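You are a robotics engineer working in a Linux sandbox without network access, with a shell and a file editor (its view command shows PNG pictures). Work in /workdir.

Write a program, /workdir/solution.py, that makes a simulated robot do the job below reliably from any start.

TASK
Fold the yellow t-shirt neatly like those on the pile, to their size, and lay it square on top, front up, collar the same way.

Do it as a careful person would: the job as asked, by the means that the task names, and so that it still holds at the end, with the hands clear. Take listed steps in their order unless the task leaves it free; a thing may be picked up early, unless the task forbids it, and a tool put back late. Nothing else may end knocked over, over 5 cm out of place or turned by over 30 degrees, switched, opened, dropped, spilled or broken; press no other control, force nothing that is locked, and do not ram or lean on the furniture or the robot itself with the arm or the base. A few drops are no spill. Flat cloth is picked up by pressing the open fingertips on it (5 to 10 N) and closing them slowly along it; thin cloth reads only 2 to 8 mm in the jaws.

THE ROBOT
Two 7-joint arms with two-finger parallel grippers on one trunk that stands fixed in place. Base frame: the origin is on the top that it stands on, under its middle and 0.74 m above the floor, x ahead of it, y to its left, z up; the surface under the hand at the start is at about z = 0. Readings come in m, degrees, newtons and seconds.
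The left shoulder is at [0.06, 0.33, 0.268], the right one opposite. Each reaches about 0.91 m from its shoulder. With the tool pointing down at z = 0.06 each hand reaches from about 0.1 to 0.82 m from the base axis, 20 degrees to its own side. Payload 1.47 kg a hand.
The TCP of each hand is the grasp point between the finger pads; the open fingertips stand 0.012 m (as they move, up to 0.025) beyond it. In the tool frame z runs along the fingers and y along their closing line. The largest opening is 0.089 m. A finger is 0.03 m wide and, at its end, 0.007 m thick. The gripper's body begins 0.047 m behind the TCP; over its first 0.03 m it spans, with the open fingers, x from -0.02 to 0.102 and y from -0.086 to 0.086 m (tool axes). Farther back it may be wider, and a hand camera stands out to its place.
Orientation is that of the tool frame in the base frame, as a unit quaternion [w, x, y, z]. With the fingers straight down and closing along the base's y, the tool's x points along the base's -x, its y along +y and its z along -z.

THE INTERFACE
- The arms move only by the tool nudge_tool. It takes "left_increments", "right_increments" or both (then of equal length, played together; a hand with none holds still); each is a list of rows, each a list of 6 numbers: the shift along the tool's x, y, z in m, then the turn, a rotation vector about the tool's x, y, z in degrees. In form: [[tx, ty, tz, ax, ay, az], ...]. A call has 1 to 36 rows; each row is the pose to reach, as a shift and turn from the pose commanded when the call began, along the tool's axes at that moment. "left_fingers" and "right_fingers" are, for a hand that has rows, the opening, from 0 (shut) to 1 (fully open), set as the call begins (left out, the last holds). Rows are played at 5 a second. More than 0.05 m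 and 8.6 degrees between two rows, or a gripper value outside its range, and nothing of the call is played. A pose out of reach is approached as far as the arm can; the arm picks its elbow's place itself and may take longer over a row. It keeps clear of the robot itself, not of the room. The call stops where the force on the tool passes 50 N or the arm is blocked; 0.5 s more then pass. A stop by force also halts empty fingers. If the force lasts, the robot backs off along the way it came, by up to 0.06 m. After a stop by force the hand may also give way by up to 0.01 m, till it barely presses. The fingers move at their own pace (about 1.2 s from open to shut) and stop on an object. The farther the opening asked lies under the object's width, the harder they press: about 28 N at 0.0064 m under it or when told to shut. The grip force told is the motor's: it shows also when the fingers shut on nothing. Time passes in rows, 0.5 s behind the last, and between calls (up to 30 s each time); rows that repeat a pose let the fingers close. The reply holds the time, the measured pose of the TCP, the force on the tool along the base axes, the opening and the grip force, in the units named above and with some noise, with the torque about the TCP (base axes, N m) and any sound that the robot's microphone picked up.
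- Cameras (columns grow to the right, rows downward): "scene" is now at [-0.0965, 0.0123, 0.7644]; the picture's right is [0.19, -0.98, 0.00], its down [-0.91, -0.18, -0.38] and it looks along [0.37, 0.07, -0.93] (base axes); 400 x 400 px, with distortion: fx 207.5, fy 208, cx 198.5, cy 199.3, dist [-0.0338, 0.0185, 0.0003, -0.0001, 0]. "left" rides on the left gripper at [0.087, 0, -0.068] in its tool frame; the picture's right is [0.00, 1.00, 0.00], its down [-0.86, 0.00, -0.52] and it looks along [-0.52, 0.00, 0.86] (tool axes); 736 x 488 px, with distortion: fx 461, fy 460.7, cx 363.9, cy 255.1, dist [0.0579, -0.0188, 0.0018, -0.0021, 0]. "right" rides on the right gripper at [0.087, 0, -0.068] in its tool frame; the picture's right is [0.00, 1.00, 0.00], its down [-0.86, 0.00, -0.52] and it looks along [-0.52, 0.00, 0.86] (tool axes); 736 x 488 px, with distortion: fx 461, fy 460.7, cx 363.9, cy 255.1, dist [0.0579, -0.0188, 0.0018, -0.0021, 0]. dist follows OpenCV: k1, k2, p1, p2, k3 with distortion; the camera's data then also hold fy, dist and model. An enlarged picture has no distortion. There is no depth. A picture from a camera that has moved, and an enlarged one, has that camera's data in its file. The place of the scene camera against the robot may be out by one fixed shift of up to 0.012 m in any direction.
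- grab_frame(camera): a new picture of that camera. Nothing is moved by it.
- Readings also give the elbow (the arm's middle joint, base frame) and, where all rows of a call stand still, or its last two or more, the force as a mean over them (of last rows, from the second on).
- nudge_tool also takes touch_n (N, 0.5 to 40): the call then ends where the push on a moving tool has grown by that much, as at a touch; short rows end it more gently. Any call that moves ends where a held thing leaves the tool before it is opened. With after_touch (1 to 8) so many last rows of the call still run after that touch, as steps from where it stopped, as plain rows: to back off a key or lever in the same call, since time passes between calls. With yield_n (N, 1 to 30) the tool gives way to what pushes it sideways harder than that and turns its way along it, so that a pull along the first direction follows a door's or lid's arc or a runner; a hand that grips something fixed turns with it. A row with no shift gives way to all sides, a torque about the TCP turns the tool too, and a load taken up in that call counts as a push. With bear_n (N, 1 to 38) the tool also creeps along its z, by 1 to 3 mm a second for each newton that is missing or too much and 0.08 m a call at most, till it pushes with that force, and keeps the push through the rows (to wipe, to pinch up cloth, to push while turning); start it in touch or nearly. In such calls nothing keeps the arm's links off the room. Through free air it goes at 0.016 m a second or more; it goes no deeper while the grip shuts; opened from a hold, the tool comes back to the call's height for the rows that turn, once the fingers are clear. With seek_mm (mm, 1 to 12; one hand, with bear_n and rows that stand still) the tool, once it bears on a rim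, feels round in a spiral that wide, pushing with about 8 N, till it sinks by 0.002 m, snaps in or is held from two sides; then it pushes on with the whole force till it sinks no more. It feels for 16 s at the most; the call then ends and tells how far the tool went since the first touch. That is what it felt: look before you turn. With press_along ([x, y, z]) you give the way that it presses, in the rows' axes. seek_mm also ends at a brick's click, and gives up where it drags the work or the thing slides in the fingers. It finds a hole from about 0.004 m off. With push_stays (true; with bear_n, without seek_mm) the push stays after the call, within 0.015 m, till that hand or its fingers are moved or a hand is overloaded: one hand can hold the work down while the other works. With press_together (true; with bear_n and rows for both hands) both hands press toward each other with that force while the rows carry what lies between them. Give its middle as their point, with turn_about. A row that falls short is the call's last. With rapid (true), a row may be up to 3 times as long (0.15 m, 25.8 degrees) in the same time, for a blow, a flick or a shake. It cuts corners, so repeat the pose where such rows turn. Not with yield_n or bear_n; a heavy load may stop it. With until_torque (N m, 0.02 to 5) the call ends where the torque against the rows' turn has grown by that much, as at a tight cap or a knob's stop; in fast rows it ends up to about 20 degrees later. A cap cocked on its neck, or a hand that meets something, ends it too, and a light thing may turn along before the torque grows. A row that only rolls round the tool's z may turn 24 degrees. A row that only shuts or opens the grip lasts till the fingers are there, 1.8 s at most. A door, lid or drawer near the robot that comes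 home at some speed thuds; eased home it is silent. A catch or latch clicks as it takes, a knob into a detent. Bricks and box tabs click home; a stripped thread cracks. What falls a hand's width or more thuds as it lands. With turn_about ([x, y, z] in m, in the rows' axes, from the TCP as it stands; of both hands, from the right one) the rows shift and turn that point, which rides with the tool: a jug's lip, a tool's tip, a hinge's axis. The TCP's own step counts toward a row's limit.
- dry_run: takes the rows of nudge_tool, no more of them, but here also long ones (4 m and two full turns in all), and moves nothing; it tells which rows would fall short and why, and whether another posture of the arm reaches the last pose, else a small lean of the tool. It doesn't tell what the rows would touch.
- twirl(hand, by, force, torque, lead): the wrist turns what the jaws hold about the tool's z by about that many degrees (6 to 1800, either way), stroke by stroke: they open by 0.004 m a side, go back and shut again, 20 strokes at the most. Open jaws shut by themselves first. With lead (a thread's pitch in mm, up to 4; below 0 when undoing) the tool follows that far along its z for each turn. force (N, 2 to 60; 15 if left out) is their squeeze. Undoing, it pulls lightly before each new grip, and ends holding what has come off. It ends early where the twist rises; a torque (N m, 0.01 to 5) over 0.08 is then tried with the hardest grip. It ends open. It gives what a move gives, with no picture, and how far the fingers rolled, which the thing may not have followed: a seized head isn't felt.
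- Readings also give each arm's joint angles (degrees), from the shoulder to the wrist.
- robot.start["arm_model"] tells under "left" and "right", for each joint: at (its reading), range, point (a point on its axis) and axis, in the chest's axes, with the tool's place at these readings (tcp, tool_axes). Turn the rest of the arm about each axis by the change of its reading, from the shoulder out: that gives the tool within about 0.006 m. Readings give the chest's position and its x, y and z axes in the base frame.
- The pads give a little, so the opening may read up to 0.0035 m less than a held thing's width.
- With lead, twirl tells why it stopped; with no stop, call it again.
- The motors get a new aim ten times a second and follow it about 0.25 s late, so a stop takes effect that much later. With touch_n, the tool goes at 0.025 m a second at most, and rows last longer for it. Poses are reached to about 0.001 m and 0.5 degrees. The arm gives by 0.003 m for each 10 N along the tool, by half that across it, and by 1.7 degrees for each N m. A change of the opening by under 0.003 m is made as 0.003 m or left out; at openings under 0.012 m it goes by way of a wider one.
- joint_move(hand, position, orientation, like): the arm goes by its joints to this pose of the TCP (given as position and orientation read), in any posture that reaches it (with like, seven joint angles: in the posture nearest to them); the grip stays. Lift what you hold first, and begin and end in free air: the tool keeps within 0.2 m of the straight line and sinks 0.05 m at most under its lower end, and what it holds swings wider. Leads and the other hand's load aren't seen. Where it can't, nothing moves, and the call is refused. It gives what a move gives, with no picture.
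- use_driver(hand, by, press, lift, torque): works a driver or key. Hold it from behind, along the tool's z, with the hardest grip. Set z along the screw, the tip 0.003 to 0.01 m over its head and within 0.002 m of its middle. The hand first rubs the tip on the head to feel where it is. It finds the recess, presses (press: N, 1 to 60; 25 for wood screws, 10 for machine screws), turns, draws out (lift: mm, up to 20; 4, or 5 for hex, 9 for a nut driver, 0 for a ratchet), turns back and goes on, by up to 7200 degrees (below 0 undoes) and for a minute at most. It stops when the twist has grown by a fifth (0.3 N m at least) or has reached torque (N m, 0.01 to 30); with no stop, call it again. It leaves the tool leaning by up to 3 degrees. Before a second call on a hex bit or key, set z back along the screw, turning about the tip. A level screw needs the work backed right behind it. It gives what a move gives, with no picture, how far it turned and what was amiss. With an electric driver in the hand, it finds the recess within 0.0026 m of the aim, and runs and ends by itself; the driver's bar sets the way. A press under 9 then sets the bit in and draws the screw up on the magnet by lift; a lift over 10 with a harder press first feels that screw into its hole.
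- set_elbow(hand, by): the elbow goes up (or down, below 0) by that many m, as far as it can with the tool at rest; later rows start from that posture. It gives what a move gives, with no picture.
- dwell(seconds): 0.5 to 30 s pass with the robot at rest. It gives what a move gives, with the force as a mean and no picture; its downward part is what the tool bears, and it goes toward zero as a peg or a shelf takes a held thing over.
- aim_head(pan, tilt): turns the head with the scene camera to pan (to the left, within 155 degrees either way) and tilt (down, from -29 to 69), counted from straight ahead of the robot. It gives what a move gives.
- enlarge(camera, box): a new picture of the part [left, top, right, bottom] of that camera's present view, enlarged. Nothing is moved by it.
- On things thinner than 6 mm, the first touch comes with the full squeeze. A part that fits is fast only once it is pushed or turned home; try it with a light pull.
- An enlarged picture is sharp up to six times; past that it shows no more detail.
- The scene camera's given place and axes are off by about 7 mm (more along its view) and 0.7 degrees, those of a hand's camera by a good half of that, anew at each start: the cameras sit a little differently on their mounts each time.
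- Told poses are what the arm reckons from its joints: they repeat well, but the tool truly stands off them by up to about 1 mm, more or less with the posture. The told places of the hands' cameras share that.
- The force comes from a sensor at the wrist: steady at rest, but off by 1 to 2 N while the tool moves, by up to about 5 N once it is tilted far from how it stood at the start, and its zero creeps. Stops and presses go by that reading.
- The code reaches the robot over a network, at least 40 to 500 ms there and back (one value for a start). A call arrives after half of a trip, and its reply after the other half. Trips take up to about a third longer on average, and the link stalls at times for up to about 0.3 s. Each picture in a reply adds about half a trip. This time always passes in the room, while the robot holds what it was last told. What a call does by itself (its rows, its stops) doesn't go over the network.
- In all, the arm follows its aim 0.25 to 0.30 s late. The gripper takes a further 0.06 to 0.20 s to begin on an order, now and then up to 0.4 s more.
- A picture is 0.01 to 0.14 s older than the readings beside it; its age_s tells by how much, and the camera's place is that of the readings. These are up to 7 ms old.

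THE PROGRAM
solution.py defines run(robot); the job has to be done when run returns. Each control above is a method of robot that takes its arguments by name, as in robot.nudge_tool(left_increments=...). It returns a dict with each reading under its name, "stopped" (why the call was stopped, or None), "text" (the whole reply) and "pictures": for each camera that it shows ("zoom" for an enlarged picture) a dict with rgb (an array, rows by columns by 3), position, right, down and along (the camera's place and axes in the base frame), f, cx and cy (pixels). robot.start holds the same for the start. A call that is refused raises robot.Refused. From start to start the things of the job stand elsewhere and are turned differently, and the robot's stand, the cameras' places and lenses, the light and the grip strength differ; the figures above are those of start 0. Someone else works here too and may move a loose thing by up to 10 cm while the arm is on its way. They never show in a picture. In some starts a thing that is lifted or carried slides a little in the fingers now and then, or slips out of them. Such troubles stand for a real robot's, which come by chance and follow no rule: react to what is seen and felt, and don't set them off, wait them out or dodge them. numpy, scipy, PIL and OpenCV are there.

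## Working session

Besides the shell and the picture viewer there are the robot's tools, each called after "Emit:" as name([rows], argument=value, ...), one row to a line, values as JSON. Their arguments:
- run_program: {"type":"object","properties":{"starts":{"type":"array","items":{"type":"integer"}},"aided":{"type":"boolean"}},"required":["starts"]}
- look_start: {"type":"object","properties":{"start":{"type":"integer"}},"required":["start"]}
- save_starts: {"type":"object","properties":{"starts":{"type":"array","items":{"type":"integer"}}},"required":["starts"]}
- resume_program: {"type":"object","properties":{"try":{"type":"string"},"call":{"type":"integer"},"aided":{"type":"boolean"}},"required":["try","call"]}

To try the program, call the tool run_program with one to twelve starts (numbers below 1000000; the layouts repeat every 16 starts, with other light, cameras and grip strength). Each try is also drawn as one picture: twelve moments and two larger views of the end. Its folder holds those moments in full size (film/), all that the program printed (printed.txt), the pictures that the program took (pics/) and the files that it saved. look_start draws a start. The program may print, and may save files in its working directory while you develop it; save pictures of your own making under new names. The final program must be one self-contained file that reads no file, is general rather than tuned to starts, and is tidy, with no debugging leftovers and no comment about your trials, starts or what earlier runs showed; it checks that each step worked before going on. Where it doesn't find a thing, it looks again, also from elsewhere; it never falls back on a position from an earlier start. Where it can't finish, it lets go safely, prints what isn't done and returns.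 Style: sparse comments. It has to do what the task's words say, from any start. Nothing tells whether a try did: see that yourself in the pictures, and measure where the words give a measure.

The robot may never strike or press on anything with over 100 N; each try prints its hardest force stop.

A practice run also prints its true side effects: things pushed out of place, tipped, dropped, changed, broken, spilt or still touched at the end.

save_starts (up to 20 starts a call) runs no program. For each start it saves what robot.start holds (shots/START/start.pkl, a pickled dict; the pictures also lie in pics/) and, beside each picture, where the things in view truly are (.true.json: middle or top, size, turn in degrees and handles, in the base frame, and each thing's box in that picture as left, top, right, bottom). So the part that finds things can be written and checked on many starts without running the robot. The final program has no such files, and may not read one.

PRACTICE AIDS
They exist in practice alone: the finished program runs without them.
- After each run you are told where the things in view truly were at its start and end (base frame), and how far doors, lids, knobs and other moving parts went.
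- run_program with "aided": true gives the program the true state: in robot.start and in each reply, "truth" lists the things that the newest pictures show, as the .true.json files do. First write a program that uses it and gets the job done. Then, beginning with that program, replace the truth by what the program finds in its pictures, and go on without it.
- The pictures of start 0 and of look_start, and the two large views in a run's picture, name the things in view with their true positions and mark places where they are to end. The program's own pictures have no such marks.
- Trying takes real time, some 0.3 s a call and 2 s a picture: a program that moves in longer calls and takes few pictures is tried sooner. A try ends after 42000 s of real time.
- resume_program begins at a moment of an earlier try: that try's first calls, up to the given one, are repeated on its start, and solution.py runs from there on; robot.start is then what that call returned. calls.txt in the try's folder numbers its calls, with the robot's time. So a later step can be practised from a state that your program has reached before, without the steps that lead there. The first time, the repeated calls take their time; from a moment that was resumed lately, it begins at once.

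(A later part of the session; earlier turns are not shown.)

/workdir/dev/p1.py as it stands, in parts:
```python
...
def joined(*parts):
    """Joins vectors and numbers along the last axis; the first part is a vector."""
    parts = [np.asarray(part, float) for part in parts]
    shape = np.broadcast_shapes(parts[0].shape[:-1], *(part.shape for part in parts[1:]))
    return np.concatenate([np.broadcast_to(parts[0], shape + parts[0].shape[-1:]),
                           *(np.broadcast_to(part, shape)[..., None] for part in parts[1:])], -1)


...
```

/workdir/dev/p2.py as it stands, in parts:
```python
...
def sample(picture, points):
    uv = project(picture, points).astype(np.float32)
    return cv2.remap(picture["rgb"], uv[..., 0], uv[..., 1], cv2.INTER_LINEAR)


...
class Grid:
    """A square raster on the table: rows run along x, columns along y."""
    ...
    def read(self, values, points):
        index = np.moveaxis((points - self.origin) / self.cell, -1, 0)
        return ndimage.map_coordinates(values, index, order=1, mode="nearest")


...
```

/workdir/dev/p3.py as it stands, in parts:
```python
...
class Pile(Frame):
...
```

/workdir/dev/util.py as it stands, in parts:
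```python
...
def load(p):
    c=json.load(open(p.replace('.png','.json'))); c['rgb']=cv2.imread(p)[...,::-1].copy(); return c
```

```bash
cd /workdir; sed -n 32,100p runs/016_start46/log.txt | cut -c1-170; sed -n 270,330p runs/016_start46/log.txt | cut -c1-170
```

```text
STEP spread
#21 joint_move right t=28.4 real=90 
   l 0.395 0.271 0.330 h22 l(-0,-0) F[-0.2, -0.2, 0.2] w0.0888 g0 q[9, -26, 0, 121, 0, 85, 32] sw0.00 ex-0.02
   r 0.409 -0.206 0.270 h-22 l(-0,-0) F[0.2, 0.1, 0.2] w0.0888 g0 q[13, -21, 5, 126, 2, 74, 39] sw0.01 ex0.00
PLAN cost 0.009 [ 0.304 -0.143  0.    42.022  0.223] {'left': -89, 'right': -90} [ 0.3  -0.32] -180.0 -1.0 crowd 0.000 cpu 0.9
#23 joint_move left t=32.2 real=105 
   l 0.229 -0.061 0.182 h-59 l(0,-0) F[-0.6, 0.3, 0.1] w0.0888 g0 q[65, -6, 0, 128, 0, 58, 7] sw0.00 ex0.07
   r 0.409 -0.206 0.270 h-22 l(-0,-0) F[-0.1, 0.2, 0.3] w0.0888 g0 q[13, -21, 5, 126, 2, 74, 39] sw0.01 ex0.00
#24 joint_move right t=34.3 real=111 
   l 0.230 -0.061 0.182 h-59 l(0,-0) F[-0.2, 0.0, 0.6] w0.0888 g0 q[65, -6, 0, 128, 0, 58, 7] sw0.00 ex0.07
   r 0.379 -0.225 0.152 h-31 l(-0,0) F[0.3, 0.3, 0.0] w0.0888 g0 q[-8, -25, 25, 147, 12, 55, 39] sw0.06 ex-0.02
#25 set_elbow right t=35.8 real=115 
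   l 0.230 -0.061 0.182 h-59 l(0,-0) F[-0.2, 0.0, 0.5] w0.0888 g0 q[65, -6, 0, 128, 0, 58, 7] sw0.00 ex0.07
   r 0.379 -0.225 0.152 h-31 l(-0,0) F[0.1, 0.0, 0.1] w0.0888 g0 q[17, -22, 0, 148, 0, 54, 49] sw0.00 ex-0.00
#26 {'left_fingers': 0.34, 'right_fingers': 0.34} rows=8 t=38.1 real=133 
   l 0.229 -0.060 0.072 h-59 l(0,0) F[-0.4, -0.2, 0.7] w0.0304 g0 q[64, 3, 1, 136, 0, 39, 7] sw0.00 ex0.09
   r 0.379 -0.226 0.012 h-31 l(-0,0) F[0.4, 0.1, 0.1] w0.0297 g0 q[17, -1, 0, 156, 0, 24, 49] sw0.00 ex0.10
#28 {'bear_n': 6} rows=4 t=40.0 real=200 
   l 0.229 -0.060 0.064 h-59 l(0,0) F[-0.1, -0.5, 0.2] w0.0304 g0 q[64, 4, 1, 137, 0, 38, 8] sw0.00 ex0.09
   r 0.379 -0.226 0.003 h-31 l(-0,0) F[-0.3, 0.3, 2.0] w0.0297 g0 q[17, 0, 1, 156, 0, 22, 49] sw0.00 ex0.11
#29 {'bear_n': 6} rows=4 t=41.6 real=252 
   l 0.229 -0.060 0.053 h-59 l(0,0) F[-0.4, -0.1, 0.4] w0.0304 g0 q[64, 6, 2, 137, 0, 36, 8] sw0.00 ex0.09
   r 0.379 -0.226 0.003 h-32 l(-0,0) F[-1.7, -0.3, 7.7] w0.0299 g1 q[17, 1, 1, 156, 0, 22, 49] sw0.00 ex0.12
#30 {'bear_n': 6} rows=4 t=43.1 real=301 
   l 0.229 -0.060 0.044 h-59 l(0,0) F[-0.4, -0.4, 0.4] w0.0304 g0 q[64, 7, 2, 137, 0, 34, 8] sw0.00 ex0.10
   r 0.379 -0.226 0.003 h-32 l(-0,-0) F[-0.4, -0.3, 5.6] w0.0299 g0 q[17, 0, 1, 156, 0, 22, 49] sw0.00 ex0.11
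#31 {'bear_n': 6} rows=4 t=44.7 real=351 
   l 0.230 -0.060 0.036 h-59 l(0,0) F[0.0, -0.2, 0.6] w0.0308 g0 q[64, 8, 2, 137, 0, 33, 8] sw0.00 ex0.10
   r 0.379 -0.226 0.003 h-32 l(-0,-0) F[-0.3, -0.5, 5.8] w0.0299 g0 q[17, 0, 1, 156, 0, 22, 49] sw0.00 ex0.11
#32 {'bear_n': 6, 'left_fingers': 0.0, 'right_fingers': 0.0} rows=1 t=50.5 real=685 
   l 0.229 -0.061 0.005 h-59 l(0,-0) F[-1.0, 1.3, 5.5] w0.0000 g23 q[64, 13, 2, 138, -1, 28, 8] sw0.00 ex0.11
   r 0.379 -0.227 0.003 h-32 l(0,-0) F[-0.8, -1.3, 8.0] w0.0039 g10 q[17, 0, 1, 156, 0, 22, 50] sw0.00 ex0.11
#33 {'bear_n': 2, 'left_fingers': 0.39} rows=1 t=52.0 real=795 
   l 0.229 -0.060 0.005 h-59 l(0,-0) F[0.2, -0.1, 3.9] w0.0347 g0 q[64, 13, 2, 138, -1, 27, 8] sw0.00 ex0.11
   r 0.379 -0.227 0.003 h-32 l(0,-0) F[-0.4, -1.2, 7.4] w0.0039 g10 q[17, 0, 1, 156, 0, 22, 50] sw0.00 ex0.11
#34 {} rows=5 t=53.8 real=880 
   l 0.230 -0.061 0.072 h-59 l(-0,0) F[-0.3, 0.2, 0.3] w0.0347 g0 q[63, 4, 3, 136, 0, 40, 7] sw0.00 ex0.09
   r 0.379 -0.227 0.003 h-32 l(0,-0) F[-0.2, -0.6, 7.8] w0.0039 g9 q[17, 0, 1, 156, 0, 22, 50] sw0.00 ex0.11
#35 {'bear_n': 8} rows=4 t=55.3 real=940 
   l 0.230 -0.060 0.058 h-59 l(-0,0) F[-0.3, 0.0, 0.8] w0.0347 g0 q[63, 5, 3, 136, 0, 38, 7] sw0.00 ex0.09
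   r 0.379 -0.227 0.003 h-32 l(0,-0) F[-0.5, -1.2, 7.5] w0.0039 g9 q[17, 0, 1, 156, 0, 22, 50] sw0.00 ex0.11
#36 {'bear_n': 8} rows=4 t=56.9 real=1001 
   l 0.230 -0.060 0.047 h-59 l(-0,0) F[0.0, -0.1, 0.5] w0.0347 g0 q[62, 7, 3, 137, 0, 35, 7] sw0.00 ex0.10
   r 0.379 -0.227 0.003 h-32 l(0,-0) F[-0.7, -1.0, 7.3] w0.0039 g10 q[17, 0, 1, 156, 0, 22, 50] sw0.00 ex0.11
#37 {'bear_n': 8} rows=4 t=58.4 real=1063 
   l 0.230 -0.060 0.034 h-59 l(-0,0) F[-0.1, 0.3, 0.7] w0.0347 g0 q[62, 9, 3, 137, 0, 33, 8] sw0.00 ex0.10
   r 0.379 -0.227 0.003 h-32 l(0,-0) F[-0.6, -0.9, 7.5] w0.0039 g10 q[17, 0, 1, 156, 0, 22, 50] sw0.00 ex0.11
#38 {'bear_n': 8} rows=4 t=60.0 real=1128 
   l 0.230 -0.060 0.021 h-59 l(-0,0) F[-0.2, 0.1, 0.7] w0.0347 g0 q[62, 11, 3, 137, 0, 31, 8] sw0.00 ex0.11
   r 0.379 -0.227 0.003 h-32 l(0,-0) F[-0.6, -1.0, 7.4] w0.0039 g9 q[17, 0, 1, 156, 0, 22, 50] sw0.00 ex0.11
#39 {'bear_n': 8, 'left_fingers': 0.0} rows=1 t=61.5 real=1194 
   l 0.230 -0.060 0.020 h-59 l(-0,0) F[-0.6, -0.3, 0.2] w0.0000 g24 q[62, 11, 3, 137, 0, 31, 8] sw0.00 ex0.11
   r 0.379 -0.227 0.003 h-32 l(0,-0) F[-0.3, -1.0, 7.5] w0.0039 g10 q[17, 0, 1, 156, 0, 22, 50] sw0.00 ex0.11
TROUBLE spread Trouble('the cloth is not in the fingers')
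#40 {'left_fingers': 0.56, 'right_fingers': 0.56} rows=1 t=64.1 real=1290 
   l 0.230 -0.060 0.020 h-59 l(-0,0) F[-0.6, -0.4, 0.2] w0.0499 g0 q[62, 11, 3, 137, 0, 31, 8] sw0.00 ex0.11
   r 0.379 -0.227 0.003 h-32 l(-0,-0) F[0.2, 0.1, 0.0] w0.0499 g0 q[17, 0, 1, 156, 0, 23, 50] sw0.00 ex0.11
#41 {} rows=4 t=65.8 real=1338 
   l 0.229 -0.060 0.150 h-59 l(-0,0) F[-0.3, 0.3, 0.5] w0.0499 g0 q[61, -4, 4, 131, 0, 53, 7] sw0.00 ex0.07
   r 0.378 -0.226 0.147 h-32 l(0,-0) F[0.4, 0.1, 0.3] w0.0499 g0 q[16, -22, 1, 148, 0, 53, 49] sw0.00 ex0.00
#42 joint_move left t=68.1 real=1345 
   l 0.395 0.271 0.330 h-59 l(0,0) F[-1.0, -0.1, 0.1] w0.0499 g0 q[10, -26, 0, 121, 0, 85, -48] sw0.00 ex-0.02
   r 0.378 -0.226 0.147 h-32 l(-0,-0) F[0.1, 0.2, 0.1] w0.0499 g0 q[16, -22, 1, 148, 0, 53, 49] sw0.00 ex0.00
#43 joint_move right t=69.6 real=1349 
   l 0.395 0.270 0.330 h-59 l(-0,0) F[-0.6, 0.4, 0.3] w0.0499 g0 q[10, -26, 0, 121, 0, 85, -48] sw0.00 ex-0.02
   r 0.400 -0.331 0.330 h-32 l(0,0) F[0.0, -0.1, 0.3] w0.0499 g0 q[0, -26, 0, 121, 0, 85, 31] sw0.00 ex-0.02
== failed spread call 46 {'name': 'yellow t-shirt', 'centre': [0.288, -0.155, 0.03], 'corners': [[0.38, -0.137, 0.072], [0.208, -0.052, 0.002], [0.2, -0.211, 0.005], [0.3
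STEP spread
#47 joint_move right t=72.0 real=1360 
STEP stack
PLAN cost 0.210 [  0.424  -0.291   0.    -69.773   0.13 ] {'left': 90, 'right': -90} [0.358 0.118] 22.18365502623513 1.0 crowd 0.000 cpu 0.0
#112 joint_move right t=230.7 real=6939 
   l 0.395 0.271 0.330 h-70 l(0,0) F[-0.6, 0.0, 0.0] w0.0253 g0 q[10, -26, 0, 121, 0, 85, -60] sw0.00 ex-0.02
   r 0.363 -0.314 0.196 h-160 l(2,1) F[-0.3, 0.0, 0.5] w0.0253 g0 q[-23, -37, 22, 149, 15, 65, 148] sw0.08 ex-0.06
#113 {} rows=15 t=235.3 real=6953 
   l 0.485 -0.269 0.128 h18 l(5,-6) F[-0.2, 0.3, 0.3] w0.0253 g0 q[47, 57, 16, 46, -15, 70, 78] sw0.02 ex0.23
   r 0.363 -0.314 0.196 h-160 l(2,1) F[-0.3, -0.2, 0.4] w0.0253 g0 q[-23, -37, 22, 149, 15, 65, 148] sw0.08 ex-0.06
#114 set_elbow right t=236.4 real=6957 
   l 0.485 -0.269 0.128 h18 l(5,-6) F[-0.3, 0.4, 0.3] w0.0253 g0 q[47, 57, 16, 46, -15, 70, 78] sw0.02 ex0.23
   r 0.363 -0.314 0.195 h-160 l(2,1) F[-0.1, 0.1, 0.4] w0.0253 g0 q[-13, -36, 13, 149, 10, 63, 153] sw0.05 ex-0.07
#115 {'left_fingers': 0.67, 'right_fingers': 0.67} rows=9 t=239.8 real=6990 
   l 0.485 -0.269 0.015 h8 l(11,2) F[-0.3, 0.1, 0.4] w0.0600 g0 q[53, 67, 11, 45, -22, 64, 74] sw0.02 ex0.23
   r 0.363 -0.314 0.016 h-160 l(10,4) F[0.1, -0.1, 0.6] w0.0605 g0 q[-5, -11, 12, 171, 26, 10, 140] sw0.01 ex0.05
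#117 {'bear_n': 8} rows=4 t=241.7 real=7046 
   l 0.487 -0.269 0.004 h8 l(11,2) F[-1.0, 0.3, 2.9] w0.0600 g0 q[53, 68, 10, 44, -22, 63, 74] sw0.02 ex0.23
   r 0.364 -0.313 0.005 h-160 l(10,4) F[-0.2, 0.2, 0.4] w0.0605 g0 q[-3, -7, 11, 170, 29, 7, 138] sw0.01 ex0.07
#118 {'bear_n': 8} rows=4 t=243.8 real=7120 
   l 0.488 -0.270 0.003 h8 l(11,1) F[-1.7, 0.4, 6.6] w0.0605 g1 q[53, 69, 10, 44, -22, 63, 74] sw0.02 ex0.23
   r 0.367 -0.313 0.002 h-160 l(10,4) F[-1.1, -1.3, 8.8] w0.0600 g3 q[-2, -6, 10, 169, 31, 6, 137] sw0.01 ex0.08
#119 {'bear_n': 8, 'left_fingers': 0.0, 'right_fingers': 0.0} rows=1 t=246.6 real=7231 
   l 0.489 -0.271 0.007 h8 l(12,1) F[-0.5, -0.5, 8.1] w0.0069 g20 q[53, 68, 10, 44, -22, 63, 74] sw0.02 ex0.23
   r 0.367 -0.313 0.006 h-160 l(10,3) F[0.5, 0.0, 7.8] w0.0069 g22 q[-3, -7, 12, 170, 28, 7, 140] sw0.01 ex0.07
#120 {} rows=15 t=250.8 real=7391 
   l 0.405 -0.156 0.303 h33 l(-5,-4) F[-0.9, -0.1, 0.4] w0.0060 g19 q[38, 26, 19, 66, -1, 87, 88] sw0.02 ex0.19
   r 0.309 -0.247 0.306 h-135 l(-8,17) F[0.6, 0.0, 0.2] w0.0064 g21 q[-4, -37, 3, 133, 19, 93, 132] sw0.01 ex-0.08
   SHORT left [ 0.001  0.001 -0.006 -0.008 -0.139  0.523] left joints allow a turn about the tool's z of: [280.0, -90.0] | right joints allow a turn about the tool's z of
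#121 {} rows=5 t=252.8 real=7448 
   l 0.292 -0.028 0.309 h64 l(-4,-6) F[-0.1, 0.3, -0.2] w0.0060 g18 q[33, -13, 17, 114, 11, 76, 112] sw0.02 ex0.04
   r 0.258 -0.152 0.309 h-104 l(-13,10) F[0.6, -0.1, 0.1] w0.0064 g21 q[9, -38, 11, 132, 21, 94, 121] sw0.05 ex-0.08
#122 set_elbow right t=253.8 real=7480 
   l 0.292 -0.028 0.309 h64 l(-4,-6) F[0.0, 0.3, -0.3] w0.0060 g18 q[33, -13, 17, 113, 11, 77, 112] sw0.02 ex0.04
   r 0.258 -0.153 0.309 h-104 l(-13,10) F[0.6, -0.2, 0.3] w0.0064 g21 q[9, -38, 11, 132, 21, 94, 122] sw0.05 ex-0.08
#123 {} rows=8 t=256.2 real=7544 
   l 0.152 0.104 0.309 h99 l(-28,-9) F[0.2, -0.2, 0.1] w0.0060 g18 q[28, -37, 7, 134, 28, 101, 133] sw0.04 ex-0.07
   r 0.200 -0.016 0.309 h-67 l(-2,6) F[-0.1, 0.0, 0.5] w0.0064 g20 q[21, -36, 29, 128, 23, 82, 110] sw0.11 ex-0.08
#124 {} rows=3 t=257.5 real=7570 
   l 0.152 0.104 0.309 h99 l(-28,-9) F[0.0, -0.2, -0.3] w0.0060 g18 q[28, -37, 7, 134, 27, 101, 133] sw0.04 ex-0.07
   r 0.201 -0.016 0.309 h-67 l(-2,6) F[-0.1, 0.2, 0.3] w0.0064 g21 q[21, -36, 29, 128, 23, 82, 110] sw0.11 ex-0.08
#127 set_elbow left t=259.8 real=7614 
   l 0.152 0.104 0.309 h99 l(-28,-9) F[-0.1, -0.2, -0.2] w0.0060 g18 q[28, -37, 7, 134, 27, 101, 133] sw0.04 ex-0.07
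   r 0.201 -0.016 0.309 h-67 l(-2,6) F[0.1, 0.2, 0.2] w0.0064 g21 q[21, -36, 29, 128, 23, 82, 110] sw0.11 ex-0.08
#128 set_elbow right t=261.0 real=7636 
   l 0.152 0.104 0.309 h99 l(-28,-9) F[0.0, -0.2, -0.2] w0.0060 g18 q[28, -37, 7, 134, 27, 101, 133] sw0.04 ex-0.07
   r 0.201 -0.017 0.309 h-67 l(-3,6) F[0.1, 0.3, 0.3] w0.0064 g20 q[28, -34, 24, 128, 19, 80, 113] sw0.09 ex-0.06
#129 {} rows=12 t=264.2 real=7694 
   l 0.168 0.110 0.232 h99 l(-28,-11) F[-0.1, 0.1, 0.0] w0.0060 g18 q[27, -37, 7, 146, 28, 89, 126] sw0.03 ex-0.06
   r 0.216 -0.009 0.232 h-67 l(-3,6) F[0.1, 0.2, 0.4] w0.0064 g20 q[27, -30, 27, 138, 21, 67, 111] sw0.08 ex-0.05
#130 set_elbow left t=265.3 real=7713 
   l 0.168 0.109 0.233 h99 l(-28,-11) F[-0.1, 0.1, 0.0] w0.0060 g18 q[27, -37, 7, 146, 28, 89, 126] sw0.03 ex-0.06
   r 0.216 -0.009 0.233 h-67 l(-2,6) F[0.0, 0.2, 0.2] w0.0064 g20 q[27, -31, 27, 138, 21, 67, 111] sw0.08 ex-0.05
#131 set_elbow right t=266.5 real=7737 
   l 0.168 0.110 0.233 h99 l(-28,-11) F[-0.2, 0.1, 0.0] w0.0060 g17 q[27, -37, 7, 146, 28, 89, 126] sw0.03 ex-0.06
   r 0.216 -0.009 0.232 h-67 l(-2,6) F[-0.1, 0.1, 0.2] w0.0064 g20 q[39, -28, 18, 138, 15, 65, 116] sw0.05 ex-0.02
#132 {} rows=6 t=268.4 real=7779 
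   l 0.244 0.142 0.152 h101 l(-10,-9) F[-0.3, 0.7, 0.6] w0.0055 g17 q[22, -37, 11, 157, 21, 65, 121] sw0.03 ex-0.07
   r 0.291 0.022 0.152 h-67 l(-3,7) F[0.1, -0.3, 0.4] w0.0064 g20 q[35, -8, 18, 136, 12, 49, 112] sw0.01 ex0.05
#133 set_elbow left t=269.5 real=7802 
   l 0.243 0.142 0.152 h101 l(-10,-9) F[0.0, 0.4, 0.4] w0.0055 g18 q[22, -37, 11, 157, 21, 65, 121] sw0.03 ex-0.07
   r 0.291 0.022 0.152 h-67 l(-3,7) F[0.0, 0.2, 0.5] w0.0064 g20 q[35, -8, 18, 136, 12, 49, 112] sw0.01 ex0.05
#134 {} rows=7 t=271.8 real=7859 
```

View /workdir/runs/016_start46/film.png

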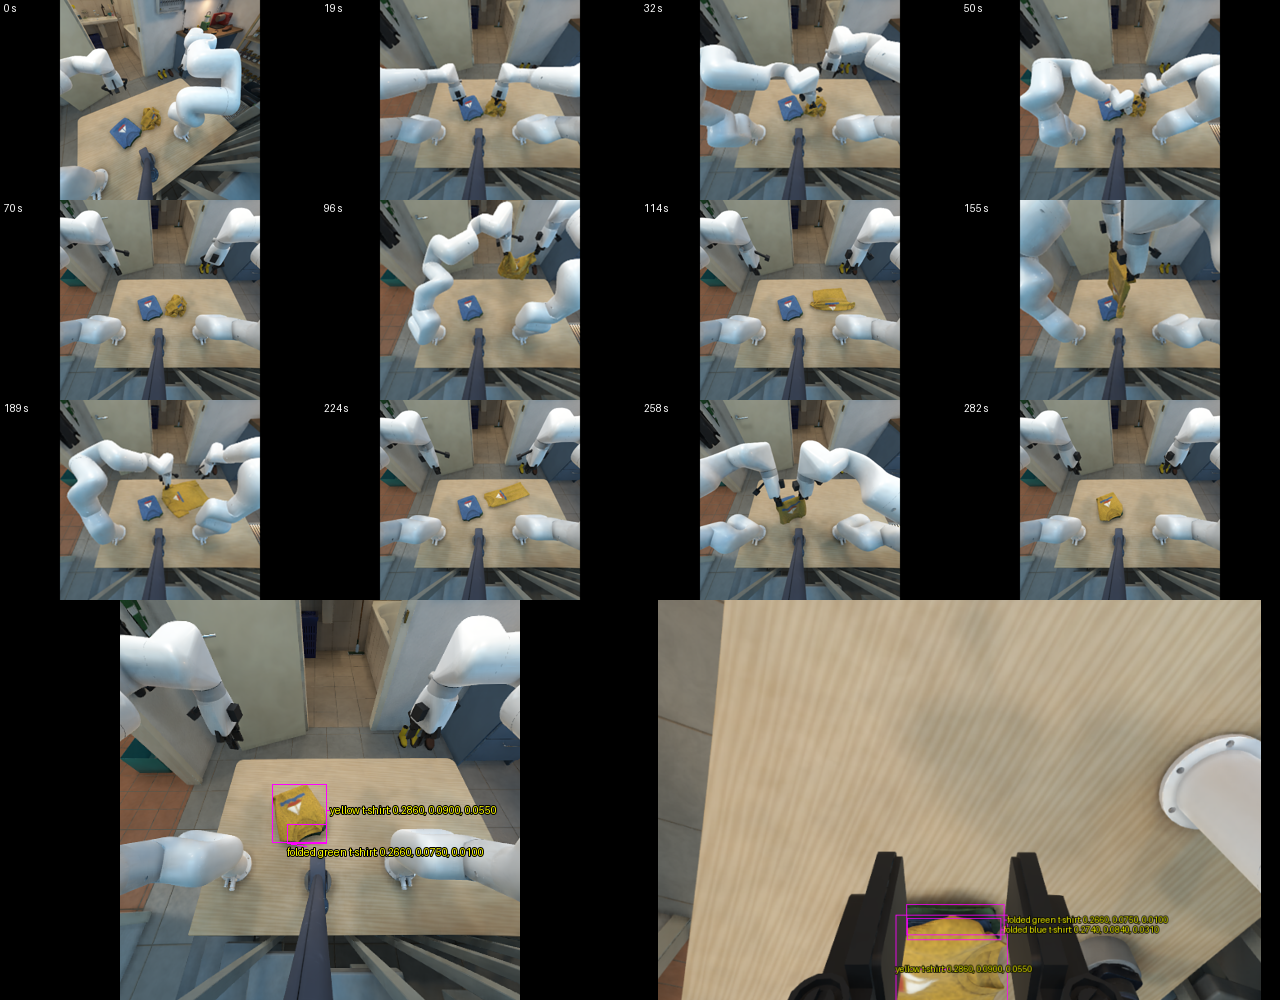

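```bash
cd /workdir; sed -n 100,146p runs/016_start46/log.txt | cut -c1-150; grep "^==" runs/016_start46/log.txt | cut -c1-60; python3 - <<'EOF'
import pickle,numpy as np,cv2
exec(''.join(open('/workdir/dev/'+f).read() for f in ('p1.py','p2.py','p3.py')))
D=pickle.load(open('runs/016_start46/data.pkl','rb'))
ims=[]
for L in D['looks']:
    print(L['tag'],L['truth']['blue']['centre'],L['truth']['blue']['yaw'],L['truth']['yellow']['own_corners'])
for L in D['looks'][:2]:
    g=Grid((0.28,-0.08),0.2,0.0005); im=sample(L['picture'],joined(g.xy,0.004)).copy()
    px=lambda p:tuple(int(v) for v in ((np.array(p)[:2]-g.origin)/g.cell)[::-1])
    P=Pile(*L['pile'])
    cv2.polylines(im,[np.array([px(p) for p in P.corners])],True,(255,0,0))
    for p in L['truth']['yellow']['own_corners']: cv2.circle(im,px(p),4,(0,150,0),-1)
    for p in [(0.229,-0.060),(0.379,-0.226)]: cv2.drawMarker(im,px(p),(255,0,0),0,14)
    ims.append(im)
cv2.imwrite('/tmp/m.png',np.hstack(ims)[...,::-1])
EOF
```

```text
#47 joint_move right t=72.0 real=1360 
   l 0.395 0.271 0.330 h-59 l(-0,0) F[-0.2, 0.4, 0.1] w0.0499 g0 q[10, -26, 0, 121, 0, 85, -48] sw0.00 ex-0.02
   r 0.408 -0.206 0.270 h-22 l(-0,-0) F[0.5, 0.1, 0.2] w0.0499 g0 q[13, -21, 5, 126, 1, 74, 40] sw0.01 ex0.00
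PLAN cost 0.010 [ 0.3   -0.148  0.    46.099  0.229] {'left': -89, 'right': -90} [ 0.3  -0.32] -180.0 -1.0 crowd 0.000 cpu 0.9
#49 joint_move left t=76.0 real=1375 
   l 0.217 -0.069 0.122 h-50 l(0,-0) F[0.0, 0.2, 0.2] w0.0499 g0 q[62, -1, 5, 133, 0, 48, 18] sw0.00 ex0.08
   r 0.408 -0.206 0.270 h-22 l(-0,-0) F[0.1, 0.0, 0.3] w0.0499 g0 q[13, -21, 5, 126, 2, 74, 40] sw0.01 ex0.00
#50 joint_move right t=77.4 real=1380 
   l 0.218 -0.069 0.122 h-50 l(0,-0) F[0.0, 0.1, 0.4] w0.0499 g0 q[62, -1, 5, 133, 0, 48, 18] sw0.00 ex0.08
   r 0.383 -0.228 0.149 h-20 l(-0,-0) F[0.6, 0.4, 0.1] w0.0499 g0 q[12, -21, 4, 147, 1, 53, 35] sw0.01 ex0.00
#51 {'left_fingers': 0.34, 'right_fingers': 0.34} rows=7 t=79.6 real=1402 
   l 0.217 -0.068 0.012 h-49 l(-0,0) F[-0.2, 0.1, 0.3] w0.0299 g0 q[66, 12, 1, 137, 0, 29, 19] sw0.00 ex0.10
   r 0.383 -0.228 0.011 h-20 l(-0,-0) F[0.0, 0.0, 0.0] w0.0299 g0 q[12, 0, 5, 155, 0, 24, 37] sw0.00 ex0.11
#53 {'bear_n': 6} rows=4 t=81.5 real=1486 
   l 0.218 -0.069 0.007 h-49 l(-0,-0) F[-0.6, 0.0, 3.4] w0.0299 g0 q[66, 13, 1, 137, 0, 28, 19] sw0.00 ex0.11
   r 0.383 -0.227 0.003 h-20 l(-0,-0) F[-0.1, 0.2, 3.1] w0.0299 g0 q[12, 1, 5, 155, 0, 22, 38] sw0.00 ex0.12
#54 {'bear_n': 6} rows=4 t=83.0 real=1624 
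   l 0.218 -0.069 0.006 h-49 l(0,-0) F[-1.2, 0.5, 5.5] w0.0299 g0 q[66, 13, 1, 137, 0, 28, 19] sw0.00 ex0.11
   r 0.383 -0.227 0.003 h-20 l(0,-0) F[-0.1, -0.8, 4.9] w0.0299 g0 q[12, 1, 5, 155, 0, 22, 38] sw0.00 ex0.12
#55 {'bear_n': 6, 'left_fingers': 0.0, 'right_fingers': 0.0} rows=1 t=88.8 real=2251 
   l 0.218 -0.070 0.006 h-49 l(-0,-0) F[-0.2, 0.6, 6.4] w0.0044 g28 q[66, 13, 1, 137, 0, 28, 19] sw0.00 ex0.11
   r 0.383 -0.228 0.003 h-20 l(-0,0) F[-0.4, -0.8, 5.6] w0.0037 g11 q[11, 1, 5, 155, 0, 22, 37] sw0.00 ex0.12
#56 {} rows=26 t=95.6 real=2704 
   l 0.560 -0.207 0.348 h-90 l(15,-17) F[0.7, -0.4, -0.1] w0.0039 g28 q[47, 38, 0, 47, 1, 71, -43] sw0.00 ex0.21
   r 0.560 -0.433 0.349 h-90 l(0,-0) F[0.3, 0.0, -0.1] w0.0037 g11 q[-7, 7, -4, 84, 0, 88, 77] sw0.00 ex0.15
#57 {'touch_n': 2.5} rows=4 t=100.3 real=3056 stopped in row 3 (left hand): the force on the tool changed by as much as was asked; the commanded pose 
   l 0.558 -0.117 0.347 h-90 l(15,-17) F[0.1, -1.7, 0.3] w0.0039 g28 q[41, 19, 0, 76, 3, 61, -50] sw0.00 ex0.17
   r 0.559 -0.522 0.348 h-90 l(0,0) F[0.2, 1.7, -0.1] w0.0037 g11 q[-13, 12, -9, 77, 2, 89, 67] sw0.01 ex0.17
TAUT from 0.226 to 0.405 pull 1.5
#58 {} rows=19 t=105.4 real=3433 
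   l 0.300 -0.122 0.019 h-90 l(0,0) F[-0.3, -0.3, 0.5] w0.0039 g28 q[58, 23, 4, 118, -2, 37, -25] sw0.01 ex0.15
   r 0.299 -0.518 0.020 h-90 l(-0,-0) F[0.3, 0.4, 0.2] w0.0037 g11 q[-20, -8, -19, 162, -6, 26, 56] sw0.02 ex0.06
#59 {'left_fingers': 0.56, 'right_fingers': 0.56} rows=1 t=107.2 real=3543 
   l 0.301 -0.122 0.019 h-90 l(0,0) F[-0.2, 0.1, 0.5] w0.0499 g0 q[58, 23, 4, 118, -2, 37, -25] sw0.01 ex0.15
   r 0.299 -0.519 0.020 h-90 l(-0,-0) F[0.2, 0.0, 0.1] w0.0499 g0 q[-20, -8, -19, 162, -6, 26, 56] sw0.02 ex0.06
#60 {} rows=3 t=108.7 real=3598 
   l 0.301 -0.122 0.151 h-90 l(0,0) F[0.1, -0.3, 0.0] w0.0499 g0 q[56, 11, 5, 112, -1, 56, -26] sw0.01 ex0.12
   r 0.300 -0.518 0.150 h-90 l(-0,-0) F[0.2, 0.0, 0.0] w0.0499 g0 q[-22, -30, -14, 153, -9, 56, 59] sw0.04 ex-0.04
#61 joint_move left t=111.4 real=3607 
   l 0.396 0.270 0.330 h-90 l(0,-0) F[-0.2, -0.1, 0.5] w0.0499 g0 q[10, -26, 0, 121, 0, 84, -79] sw0.00 ex-0.02
   r 0.300 -0.518 0.150 h-90 l(-0,-0) F[-0.2, -0.1, 0.3] w0.0499 g0 q[-22, -30, -14, 153, -9, 56, 59] sw0.04 ex-0.04
#62 joint_move right t=113.8 real=3615 
   l 0.396 0.270 0.330 h-90 l(0,-0) F[-0.1, 0.1, 0.4] w0.0499 g0 q[10, -26, 0, 121, 0, 84, -79] sw0.00 ex-0.02
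   r 0.400 -0.331 0.330 h-90 l(-0,0) F[0.1, -0.1, 0.2] w0.0499 g0 q[-1, -26, 0, 121, 0, 85, 89] sw0.00 ex-0.02
== cuffs laid call 65 {'name': 'yellow t-shirt', 'centre': [0.337, -0.304, 0.012], 'corners': [[0.5, -0.442, 0.002], [0.468, -0.143, 0.006], [0.299, -
FLAWS flat [7.136 0.92  6.9   0.7  ] strip [0.183 5.539 4.726 1.041]
STEP by_hem
== start call 20 {'name': 'yellow t-shirt', 'centre': [0.288
== failed spread call 46 {'name': 'yellow t-shirt', 'centre'
== cuffs laid call 65 {'name': 'yellow t-shirt', 'centre': [
== hem laid call 93 {'name': 'yellow t-shirt', 'centre': [0.
== strip call 111 {'name': 'yellow t-shirt', 'centre': [0.41
== end call 143 {'name': 'yellow t-shirt', 'centre': [0.286,
start [0.273, 0.079, 0.031] 113.0 [[0.32, -0.143, 0.008], [0.295, -0.136, 0.001], [0.233, -0.065, 0.001], [0.312, -0.254, 0.002]]
failed spread [0.274, 0.084, 0.031] 111.0 [[0.32, -0.143, 0.008], [0.295, -0.136, 0.001], [0.222, -0.07, 0.001], [0.312, -0.256, 0.001]]
cuffs laid [0.274, 0.084, 0.031] 111.0 [[0.5, -0.442, 0.002], [0.462, -0.152, 0.003], [0.325, -0.12, 0.001], [0.308, -0.513, 0.008]]
hem laid [0.274, 0.084, 0.031] 111.0 [[0.343, -0.496, 0.002], [0.608, -0.4, 0.002], [0.542, -0.108, 0.001], [0.222, -0.174, 0.001]]
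strip [0.274, 0.084, 0.031] 111.0 [[0.47, -0.484, 0.002], [0.505, -0.465, 0.002], [0.317, -0.175, 0.01], [0.441, -0.157, 0.001]]
hang stack [0.274, 0.084, 0.031] 111.0 [[0.204, 0.012, 0.123], [0.155, 0.085, 0.129], [0.176, 0.013, 0.151], [0.164, 0.054, 0.166]]
end [0.274, 0.084, 0.031] 111.0 [[0.229, 0.018, 0.047], [0.191, 0.103, 0.045], [0.227, 0.036, 0.045], [0.245, 0.079, 0.053]]
```

View /tmp/m.png

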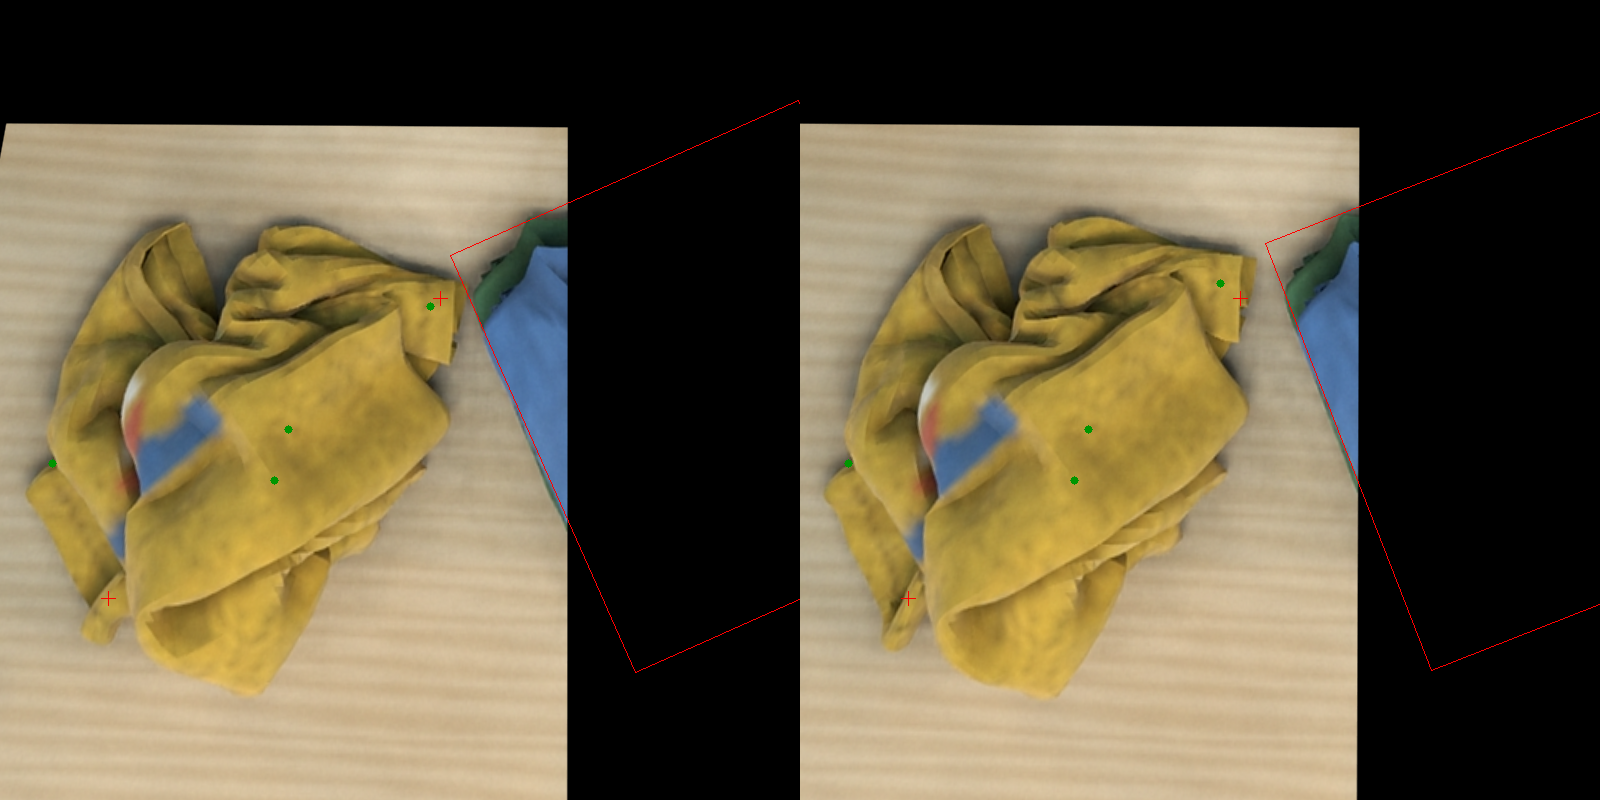

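```bash
cd /workdir; python3 dev/rect.py 016 "33,34,54,70,55,40,41,42,43,44,46,63:strip" -w 450 -c 4 -o /tmp/s.png;  python3 dev/rect.py 016 "33,34,54,70,55,40,41,42,43,44,46,63:hem" -w 400 -c 4 -o /tmp/h.png; cat dev/stk.py dev/tck.py; python3 dev/stk.py 016 33 34 54 70 55 40 41 42 43 44 46 63;  python3 dev/tck.py 016 33 34 54 70 55 40 41 42 43 44 46 63
```

```text
"""stk.py run starts: the last step against the truth"""
import sys,pickle,numpy as np
exec(''.join(open('/workdir/dev/'+f).read() for f in ('p1.py','p2.py','p3.py')))
np.set_printoptions(precision=3,suppress=True,linewidth=220)
class R: start=None
def poses(s):
    a=Arms(R,None); a.state=s; return a.poses()
for n in sys.argv[2:]:
    try: D=pickle.load(open(f'/workdir/runs/{sys.argv[1]}_start{n}/data.pkl','rb'))
    except Exception: continue
    C=D['calls']
    S=[l for l in D['looks'] if l['tag']=='strip']; E=[l for l in D['looks'] if l['tag']=='end']
    if not S or not E: continue
    S,E=S[-1],E[-1]
    k=max(i for i,c in enumerate(C) if c[1].get('left_fingers')==0 or c[1].get('right_fingers')==0)
    r=min(i for i,c in enumerate(C) if i>k and c[1].get('left_fingers'))
    p=np.array(list(poses(C[k][2]).values())); q=np.array(list(poses(C[r-1][2]).values()))
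    Y=S['truth']['yellow']; neck=np.array(Y['neck'][:2]); hem=np.array(Y['own_corners'])[:2,:2]
    F=Frame(neck,S['frame'][1]); u,v=F.local(p[:,:2])
    B=E['truth']['blue']; P=Frame(B['centre'][:2],B['yaw']+90); Z=E['truth']['yellow']
    nu,nv=P.local(np.array(Z['neck'][:2])); hu,hv=P.local(q[:,:2])
    print(n,'pinch across',u,'down',v,'hem',F.local(hem)[1],'w',[round(C[k][2][h+'_width']*1000,1) for h in HANDS],'| end hands',hu,hv,'lean',(q[:,4:]@P.up).round(0),(q[:,4:]@P.across).round(0),'neck %.3f %.3f'%(nu,nv),'hand-neck %.3f'%(hv.mean()-nv),'lost %.3f'%(v.mean()-(hv.mean()-nv)))
"""tck.py run starts: the tuck against the truth"""
import sys,pickle,numpy as np
exec(''.join(open('/workdir/dev/'+f).read() for f in ('p1.py','p2.py','p3.py')))
np.set_printoptions(precision=3,suppress=True,linewidth=250)
class R: start=None
def poses(s):
    a=Arms(R,None); a.state=s; return np.array(list(a.poses().values()))
def cloth_of(L,z):
    F=Frame(*L['frame']); grid=Grid(F.at(0,0.21),0.3,0.0015); colour=tint(sample(L['picture'],joined(grid.xy,z)))-L['wood']
    plain=opened(yellow(colour)&grid.draw(L['table']),1); printed=closed(plain,20)&(red(colour)|blue(colour)|white(colour))
    mask=ndimage.binary_fill_holes(largest(closed(plain|opened(printed,2),3))); return Cloth(grid,mask,find_boat(grid,colour,mask))
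for n in sys.argv[2:]:
    try: D=pickle.load(open(f'/workdir/runs/{sys.argv[1]}_start{n}/data.pkl','rb'))
    except Exception: continue
    C=D['calls']
    S=[l for l in D['looks'] if l['tag']=='strip']; E=[l for l in D['looks'] if l['tag']=='end']
    if not S or not E: continue
    S,E=S[-1],E[-1]
    shut=[i for i,c in enumerate(C) if c[1].get('left_fingers')==0 and c[1].get('right_fingers')==0 and 'bear_n' in c[1]]
    k=[i for i in shut if i<shut[-1]-5][-1]
    r=min(i for i,c in enumerate(C) if i>k and c[1].get('left_fingers') and 'bear_n' not in c[1])
    q=poses(C[r-1][2]); Y=S['truth']['yellow']; F=Frame(Y['neck'][:2],S['frame'][1]); u,v=F.local(q[:,:2]); side=np.sign(u.mean()); o=np.argsort(v)
    hu=F.local(np.array(Y['own_corners'])[:2,:2])[0]*side; hu=np.sort(hu)[::-1]
    B=E['truth']['blue']; P=Frame(B['centre'][:2],B['yaw']+90); eu=np.sort(P.local(np.array(E['truth']['yellow']['own_corners'])[:2,:2])[0]*side)[::-1]
    out=[]
    for z in (0.006,0.014):
        c=cloth_of(S,z); f=c.as_strip(c.boat,0.189)[0]; out.append(F.local(f.neck)[1])
    s=c.sides(F,np.array([0.05,0.21,0.39]))[::int(side)]
    print(n,'side',side,'lean collar,hem',(-q[o,4:]@F.across*side).round(0),'w',np.array([C[r-1][2][h+'_width'] for h in HANDS])[o]*1000,'held',s[0],'far',s[1],'corners',hu,'end',eu,'tips',np.array(out))
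33 pinch across [-0.081  0.047] down [0.233 0.233] hem [0.428 0.413] w [6.1, 6.8] | end hands [-0.066  0.062] [0.092 0.095] lean [ 1. -0.] [ 7. -7.] neck -0.003 -0.116 hand-neck 0.210 lost 0.024
34 pinch across [-0.052  0.076] down [0.227 0.224] hem [0.415 0.422] w [7.2, 6.7] | end hands [-0.066  0.062] [0.09  0.092] lean [3. 1.] [ 7. -7.] neck -0.010 -0.106 hand-neck 0.197 lost 0.028
54 pinch across [ 0.065 -0.058] down [0.218 0.221] hem [0.421 0.413] w [6.9, 7.1] | end hands [ 0.057 -0.064] [0.097 0.094] lean [-17.  18.] [-10.   9.] neck 0.006 -0.102 hand-neck 0.197 lost 0.022
70 pinch across [ 0.065 -0.057] down [0.216 0.217] hem [0.423 0.408] w [6.9, 7.6] | end hands [ 0.055 -0.066] [0.096 0.092] lean [-26.  27.] [-8.  8.] neck -0.003 -0.098 hand-neck 0.192 lost 0.025
55 pinch across [ 0.059 -0.063] down [0.22  0.221] hem [0.42  0.419] w [7.1, 7.1] | end hands [ 0.055 -0.068] [0.093 0.091] lean [-24.  27.] [-8.  7.] neck 0.005 -0.103 hand-neck 0.195 lost 0.026
40 pinch across [-0.061  0.067] down [0.23  0.227] hem [0.419 0.423] w [7.3, 7.6] | end hands [-0.068  0.06 ] [0.09  0.094] lean [1. 0.] [ 7. -7.] neck -0.006 -0.111 hand-neck 0.203 lost 0.026
41 pinch across [-0.06   0.069] down [0.232 0.224] hem [0.42  0.421] w [6.7, 7.3] | end hands [-0.067  0.063] [0.091 0.095] lean [-0.  1.] [ 7. -7.] neck 0.010 -0.106 hand-neck 0.199 lost 0.029
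42 pinch across [-0.048  0.08 ] down [0.23  0.221] hem [0.412 0.423] w [7.6, 6.3] | end hands [-0.066  0.062] [0.09  0.091] lean [5. 0.] [ 7. -7.] neck -0.003 -0.108 hand-neck 0.198 lost 0.027
43 pinch across [-0.071  0.055] down [0.228 0.229] hem [0.423 0.415] w [7.9, 7.7] | end hands [-0.065  0.062] [0.092 0.093] lean [-19.  20.] [ 8. -8.] neck -0.006 -0.114 hand-neck 0.206 lost 0.022
44 pinch across [-0.062  0.06 ] down [0.23  0.223] hem [0.422 0.419] w [6.8, 7.5] | end hands [-0.063  0.06 ] [0.093 0.095] lean [-15.  19.] [ 8. -9.] neck 0.001 -0.106 hand-neck 0.200 lost 0.027
46 pinch across [-0.074  0.055] down [0.232 0.231] hem [0.426 0.42 ] w [6.9, 6.9] | end hands [-0.066  0.064] [0.09  0.093] lean [4. 0.] [ 6. -7.] neck 0.009 -0.108 hand-neck 0.200 lost 0.032
63 pinch across [ 0.057 -0.065] down [0.224 0.23 ] hem [0.428 0.416] w [6.3, 7.0] | end hands [ 0.06  -0.062] [0.095 0.094] lean [ 7. -5.] [-14.  12.] neck 0.015 -0.102 hand-neck 0.197 lost 0.030
33 side -1.0 lean collar,hem [0. 0.] w [4. 4.] held [0.098 0.096 0.106] far [0.067 0.069 0.067] corners [ 0.028 -0.012] end [ 0.031 -0.049] tips [-0.006 -0.007]
34 side -1.0 lean collar,hem [-0.  0.] w [3.6 3.6] held [0.073 0.071 0.072] far [0.096 0.099 0.095] corners [ 0.    -0.039] end [ 0.057 -0.03 ] tips [-0.012 -0.014]
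54 side -1.0 lean collar,hem [0. 0.] w [3.6 4.1] held [0.088 0.083 0.083] far [0.081 0.088 0.078] corners [ 0.006 -0.018] end [ 0.049 -0.05 ] tips [-0.019 -0.011]
70 side -1.0 lean collar,hem [ 0. -0.] w [3.6 3.6] held [0.087 0.083 0.084] far [0.076 0.086 0.085] corners [-0.    -0.034] end [ 0.036 -0.046] tips [-0.02  -0.012]
55 side 1.0 lean collar,hem [-0.  0.] w [3.7 3.7] held [0.081 0.081 0.088] far [0.086 0.09  0.086] corners [ 0.027 -0.034] end [ 0.042 -0.085] tips [-0.016 -0.008]
40 side -1.0 lean collar,hem [ 0. -0.] w [4.5 3.6] held [0.079 0.077 0.08 ] far [0.091 0.095 0.098] corners [ 0.019 -0.031] end [ 0.05  -0.053] tips [-0.011 -0.013]
41 side -1.0 lean collar,hem [-0.  0.] w [3.2 5.1] held [0.088 0.08  0.081] far [0.086 0.094 0.097] corners [ 0.016 -0.031] end [ 0.071 -0.052] tips [-0.011 -0.012]
42 side -1.0 lean collar,hem [-0. -1.] w [4.3 4.3] held [0.075 0.07  0.066] far [0.088 0.105 0.101] corners [ 0.018 -0.035] end [ 0.066 -0.02 ] tips [-0.012 -0.014]
43 side -1.0 lean collar,hem [-0. -0.] w [3.6 4.1] held [0.089 0.091 0.092] far [0.078 0.085 0.075] corners [ 0.011 -0.018] end [ 0.049 -0.059] tips [-0.009 -0.01 ]
44 side -1.0 lean collar,hem [-0. -0.] w [4.7 3.6] held [0.091 0.085 0.089] far [0.077 0.087 0.094] corners [ 0.026 -0.028] end [ 0.071 -0.043] tips [-0.011 -0.011]
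46 side -1.0 lean collar,hem [-0. -0.] w [3.9 5.3] held [0.094 0.09  0.099] far [0.076 0.083 0.077] corners [ 0.023 -0.017] end [ 0.047 -0.045] tips [-0.007 -0.01 ]
63 side 1.0 lean collar,hem [0. 0.] w [4.1 3.7] held [0.07  0.071 0.088] far [0.09  0.091 0.09 ] corners [ 0.032 -0.021] end [ 0.077 -0.034] tips [-0.011 -0.006]
```

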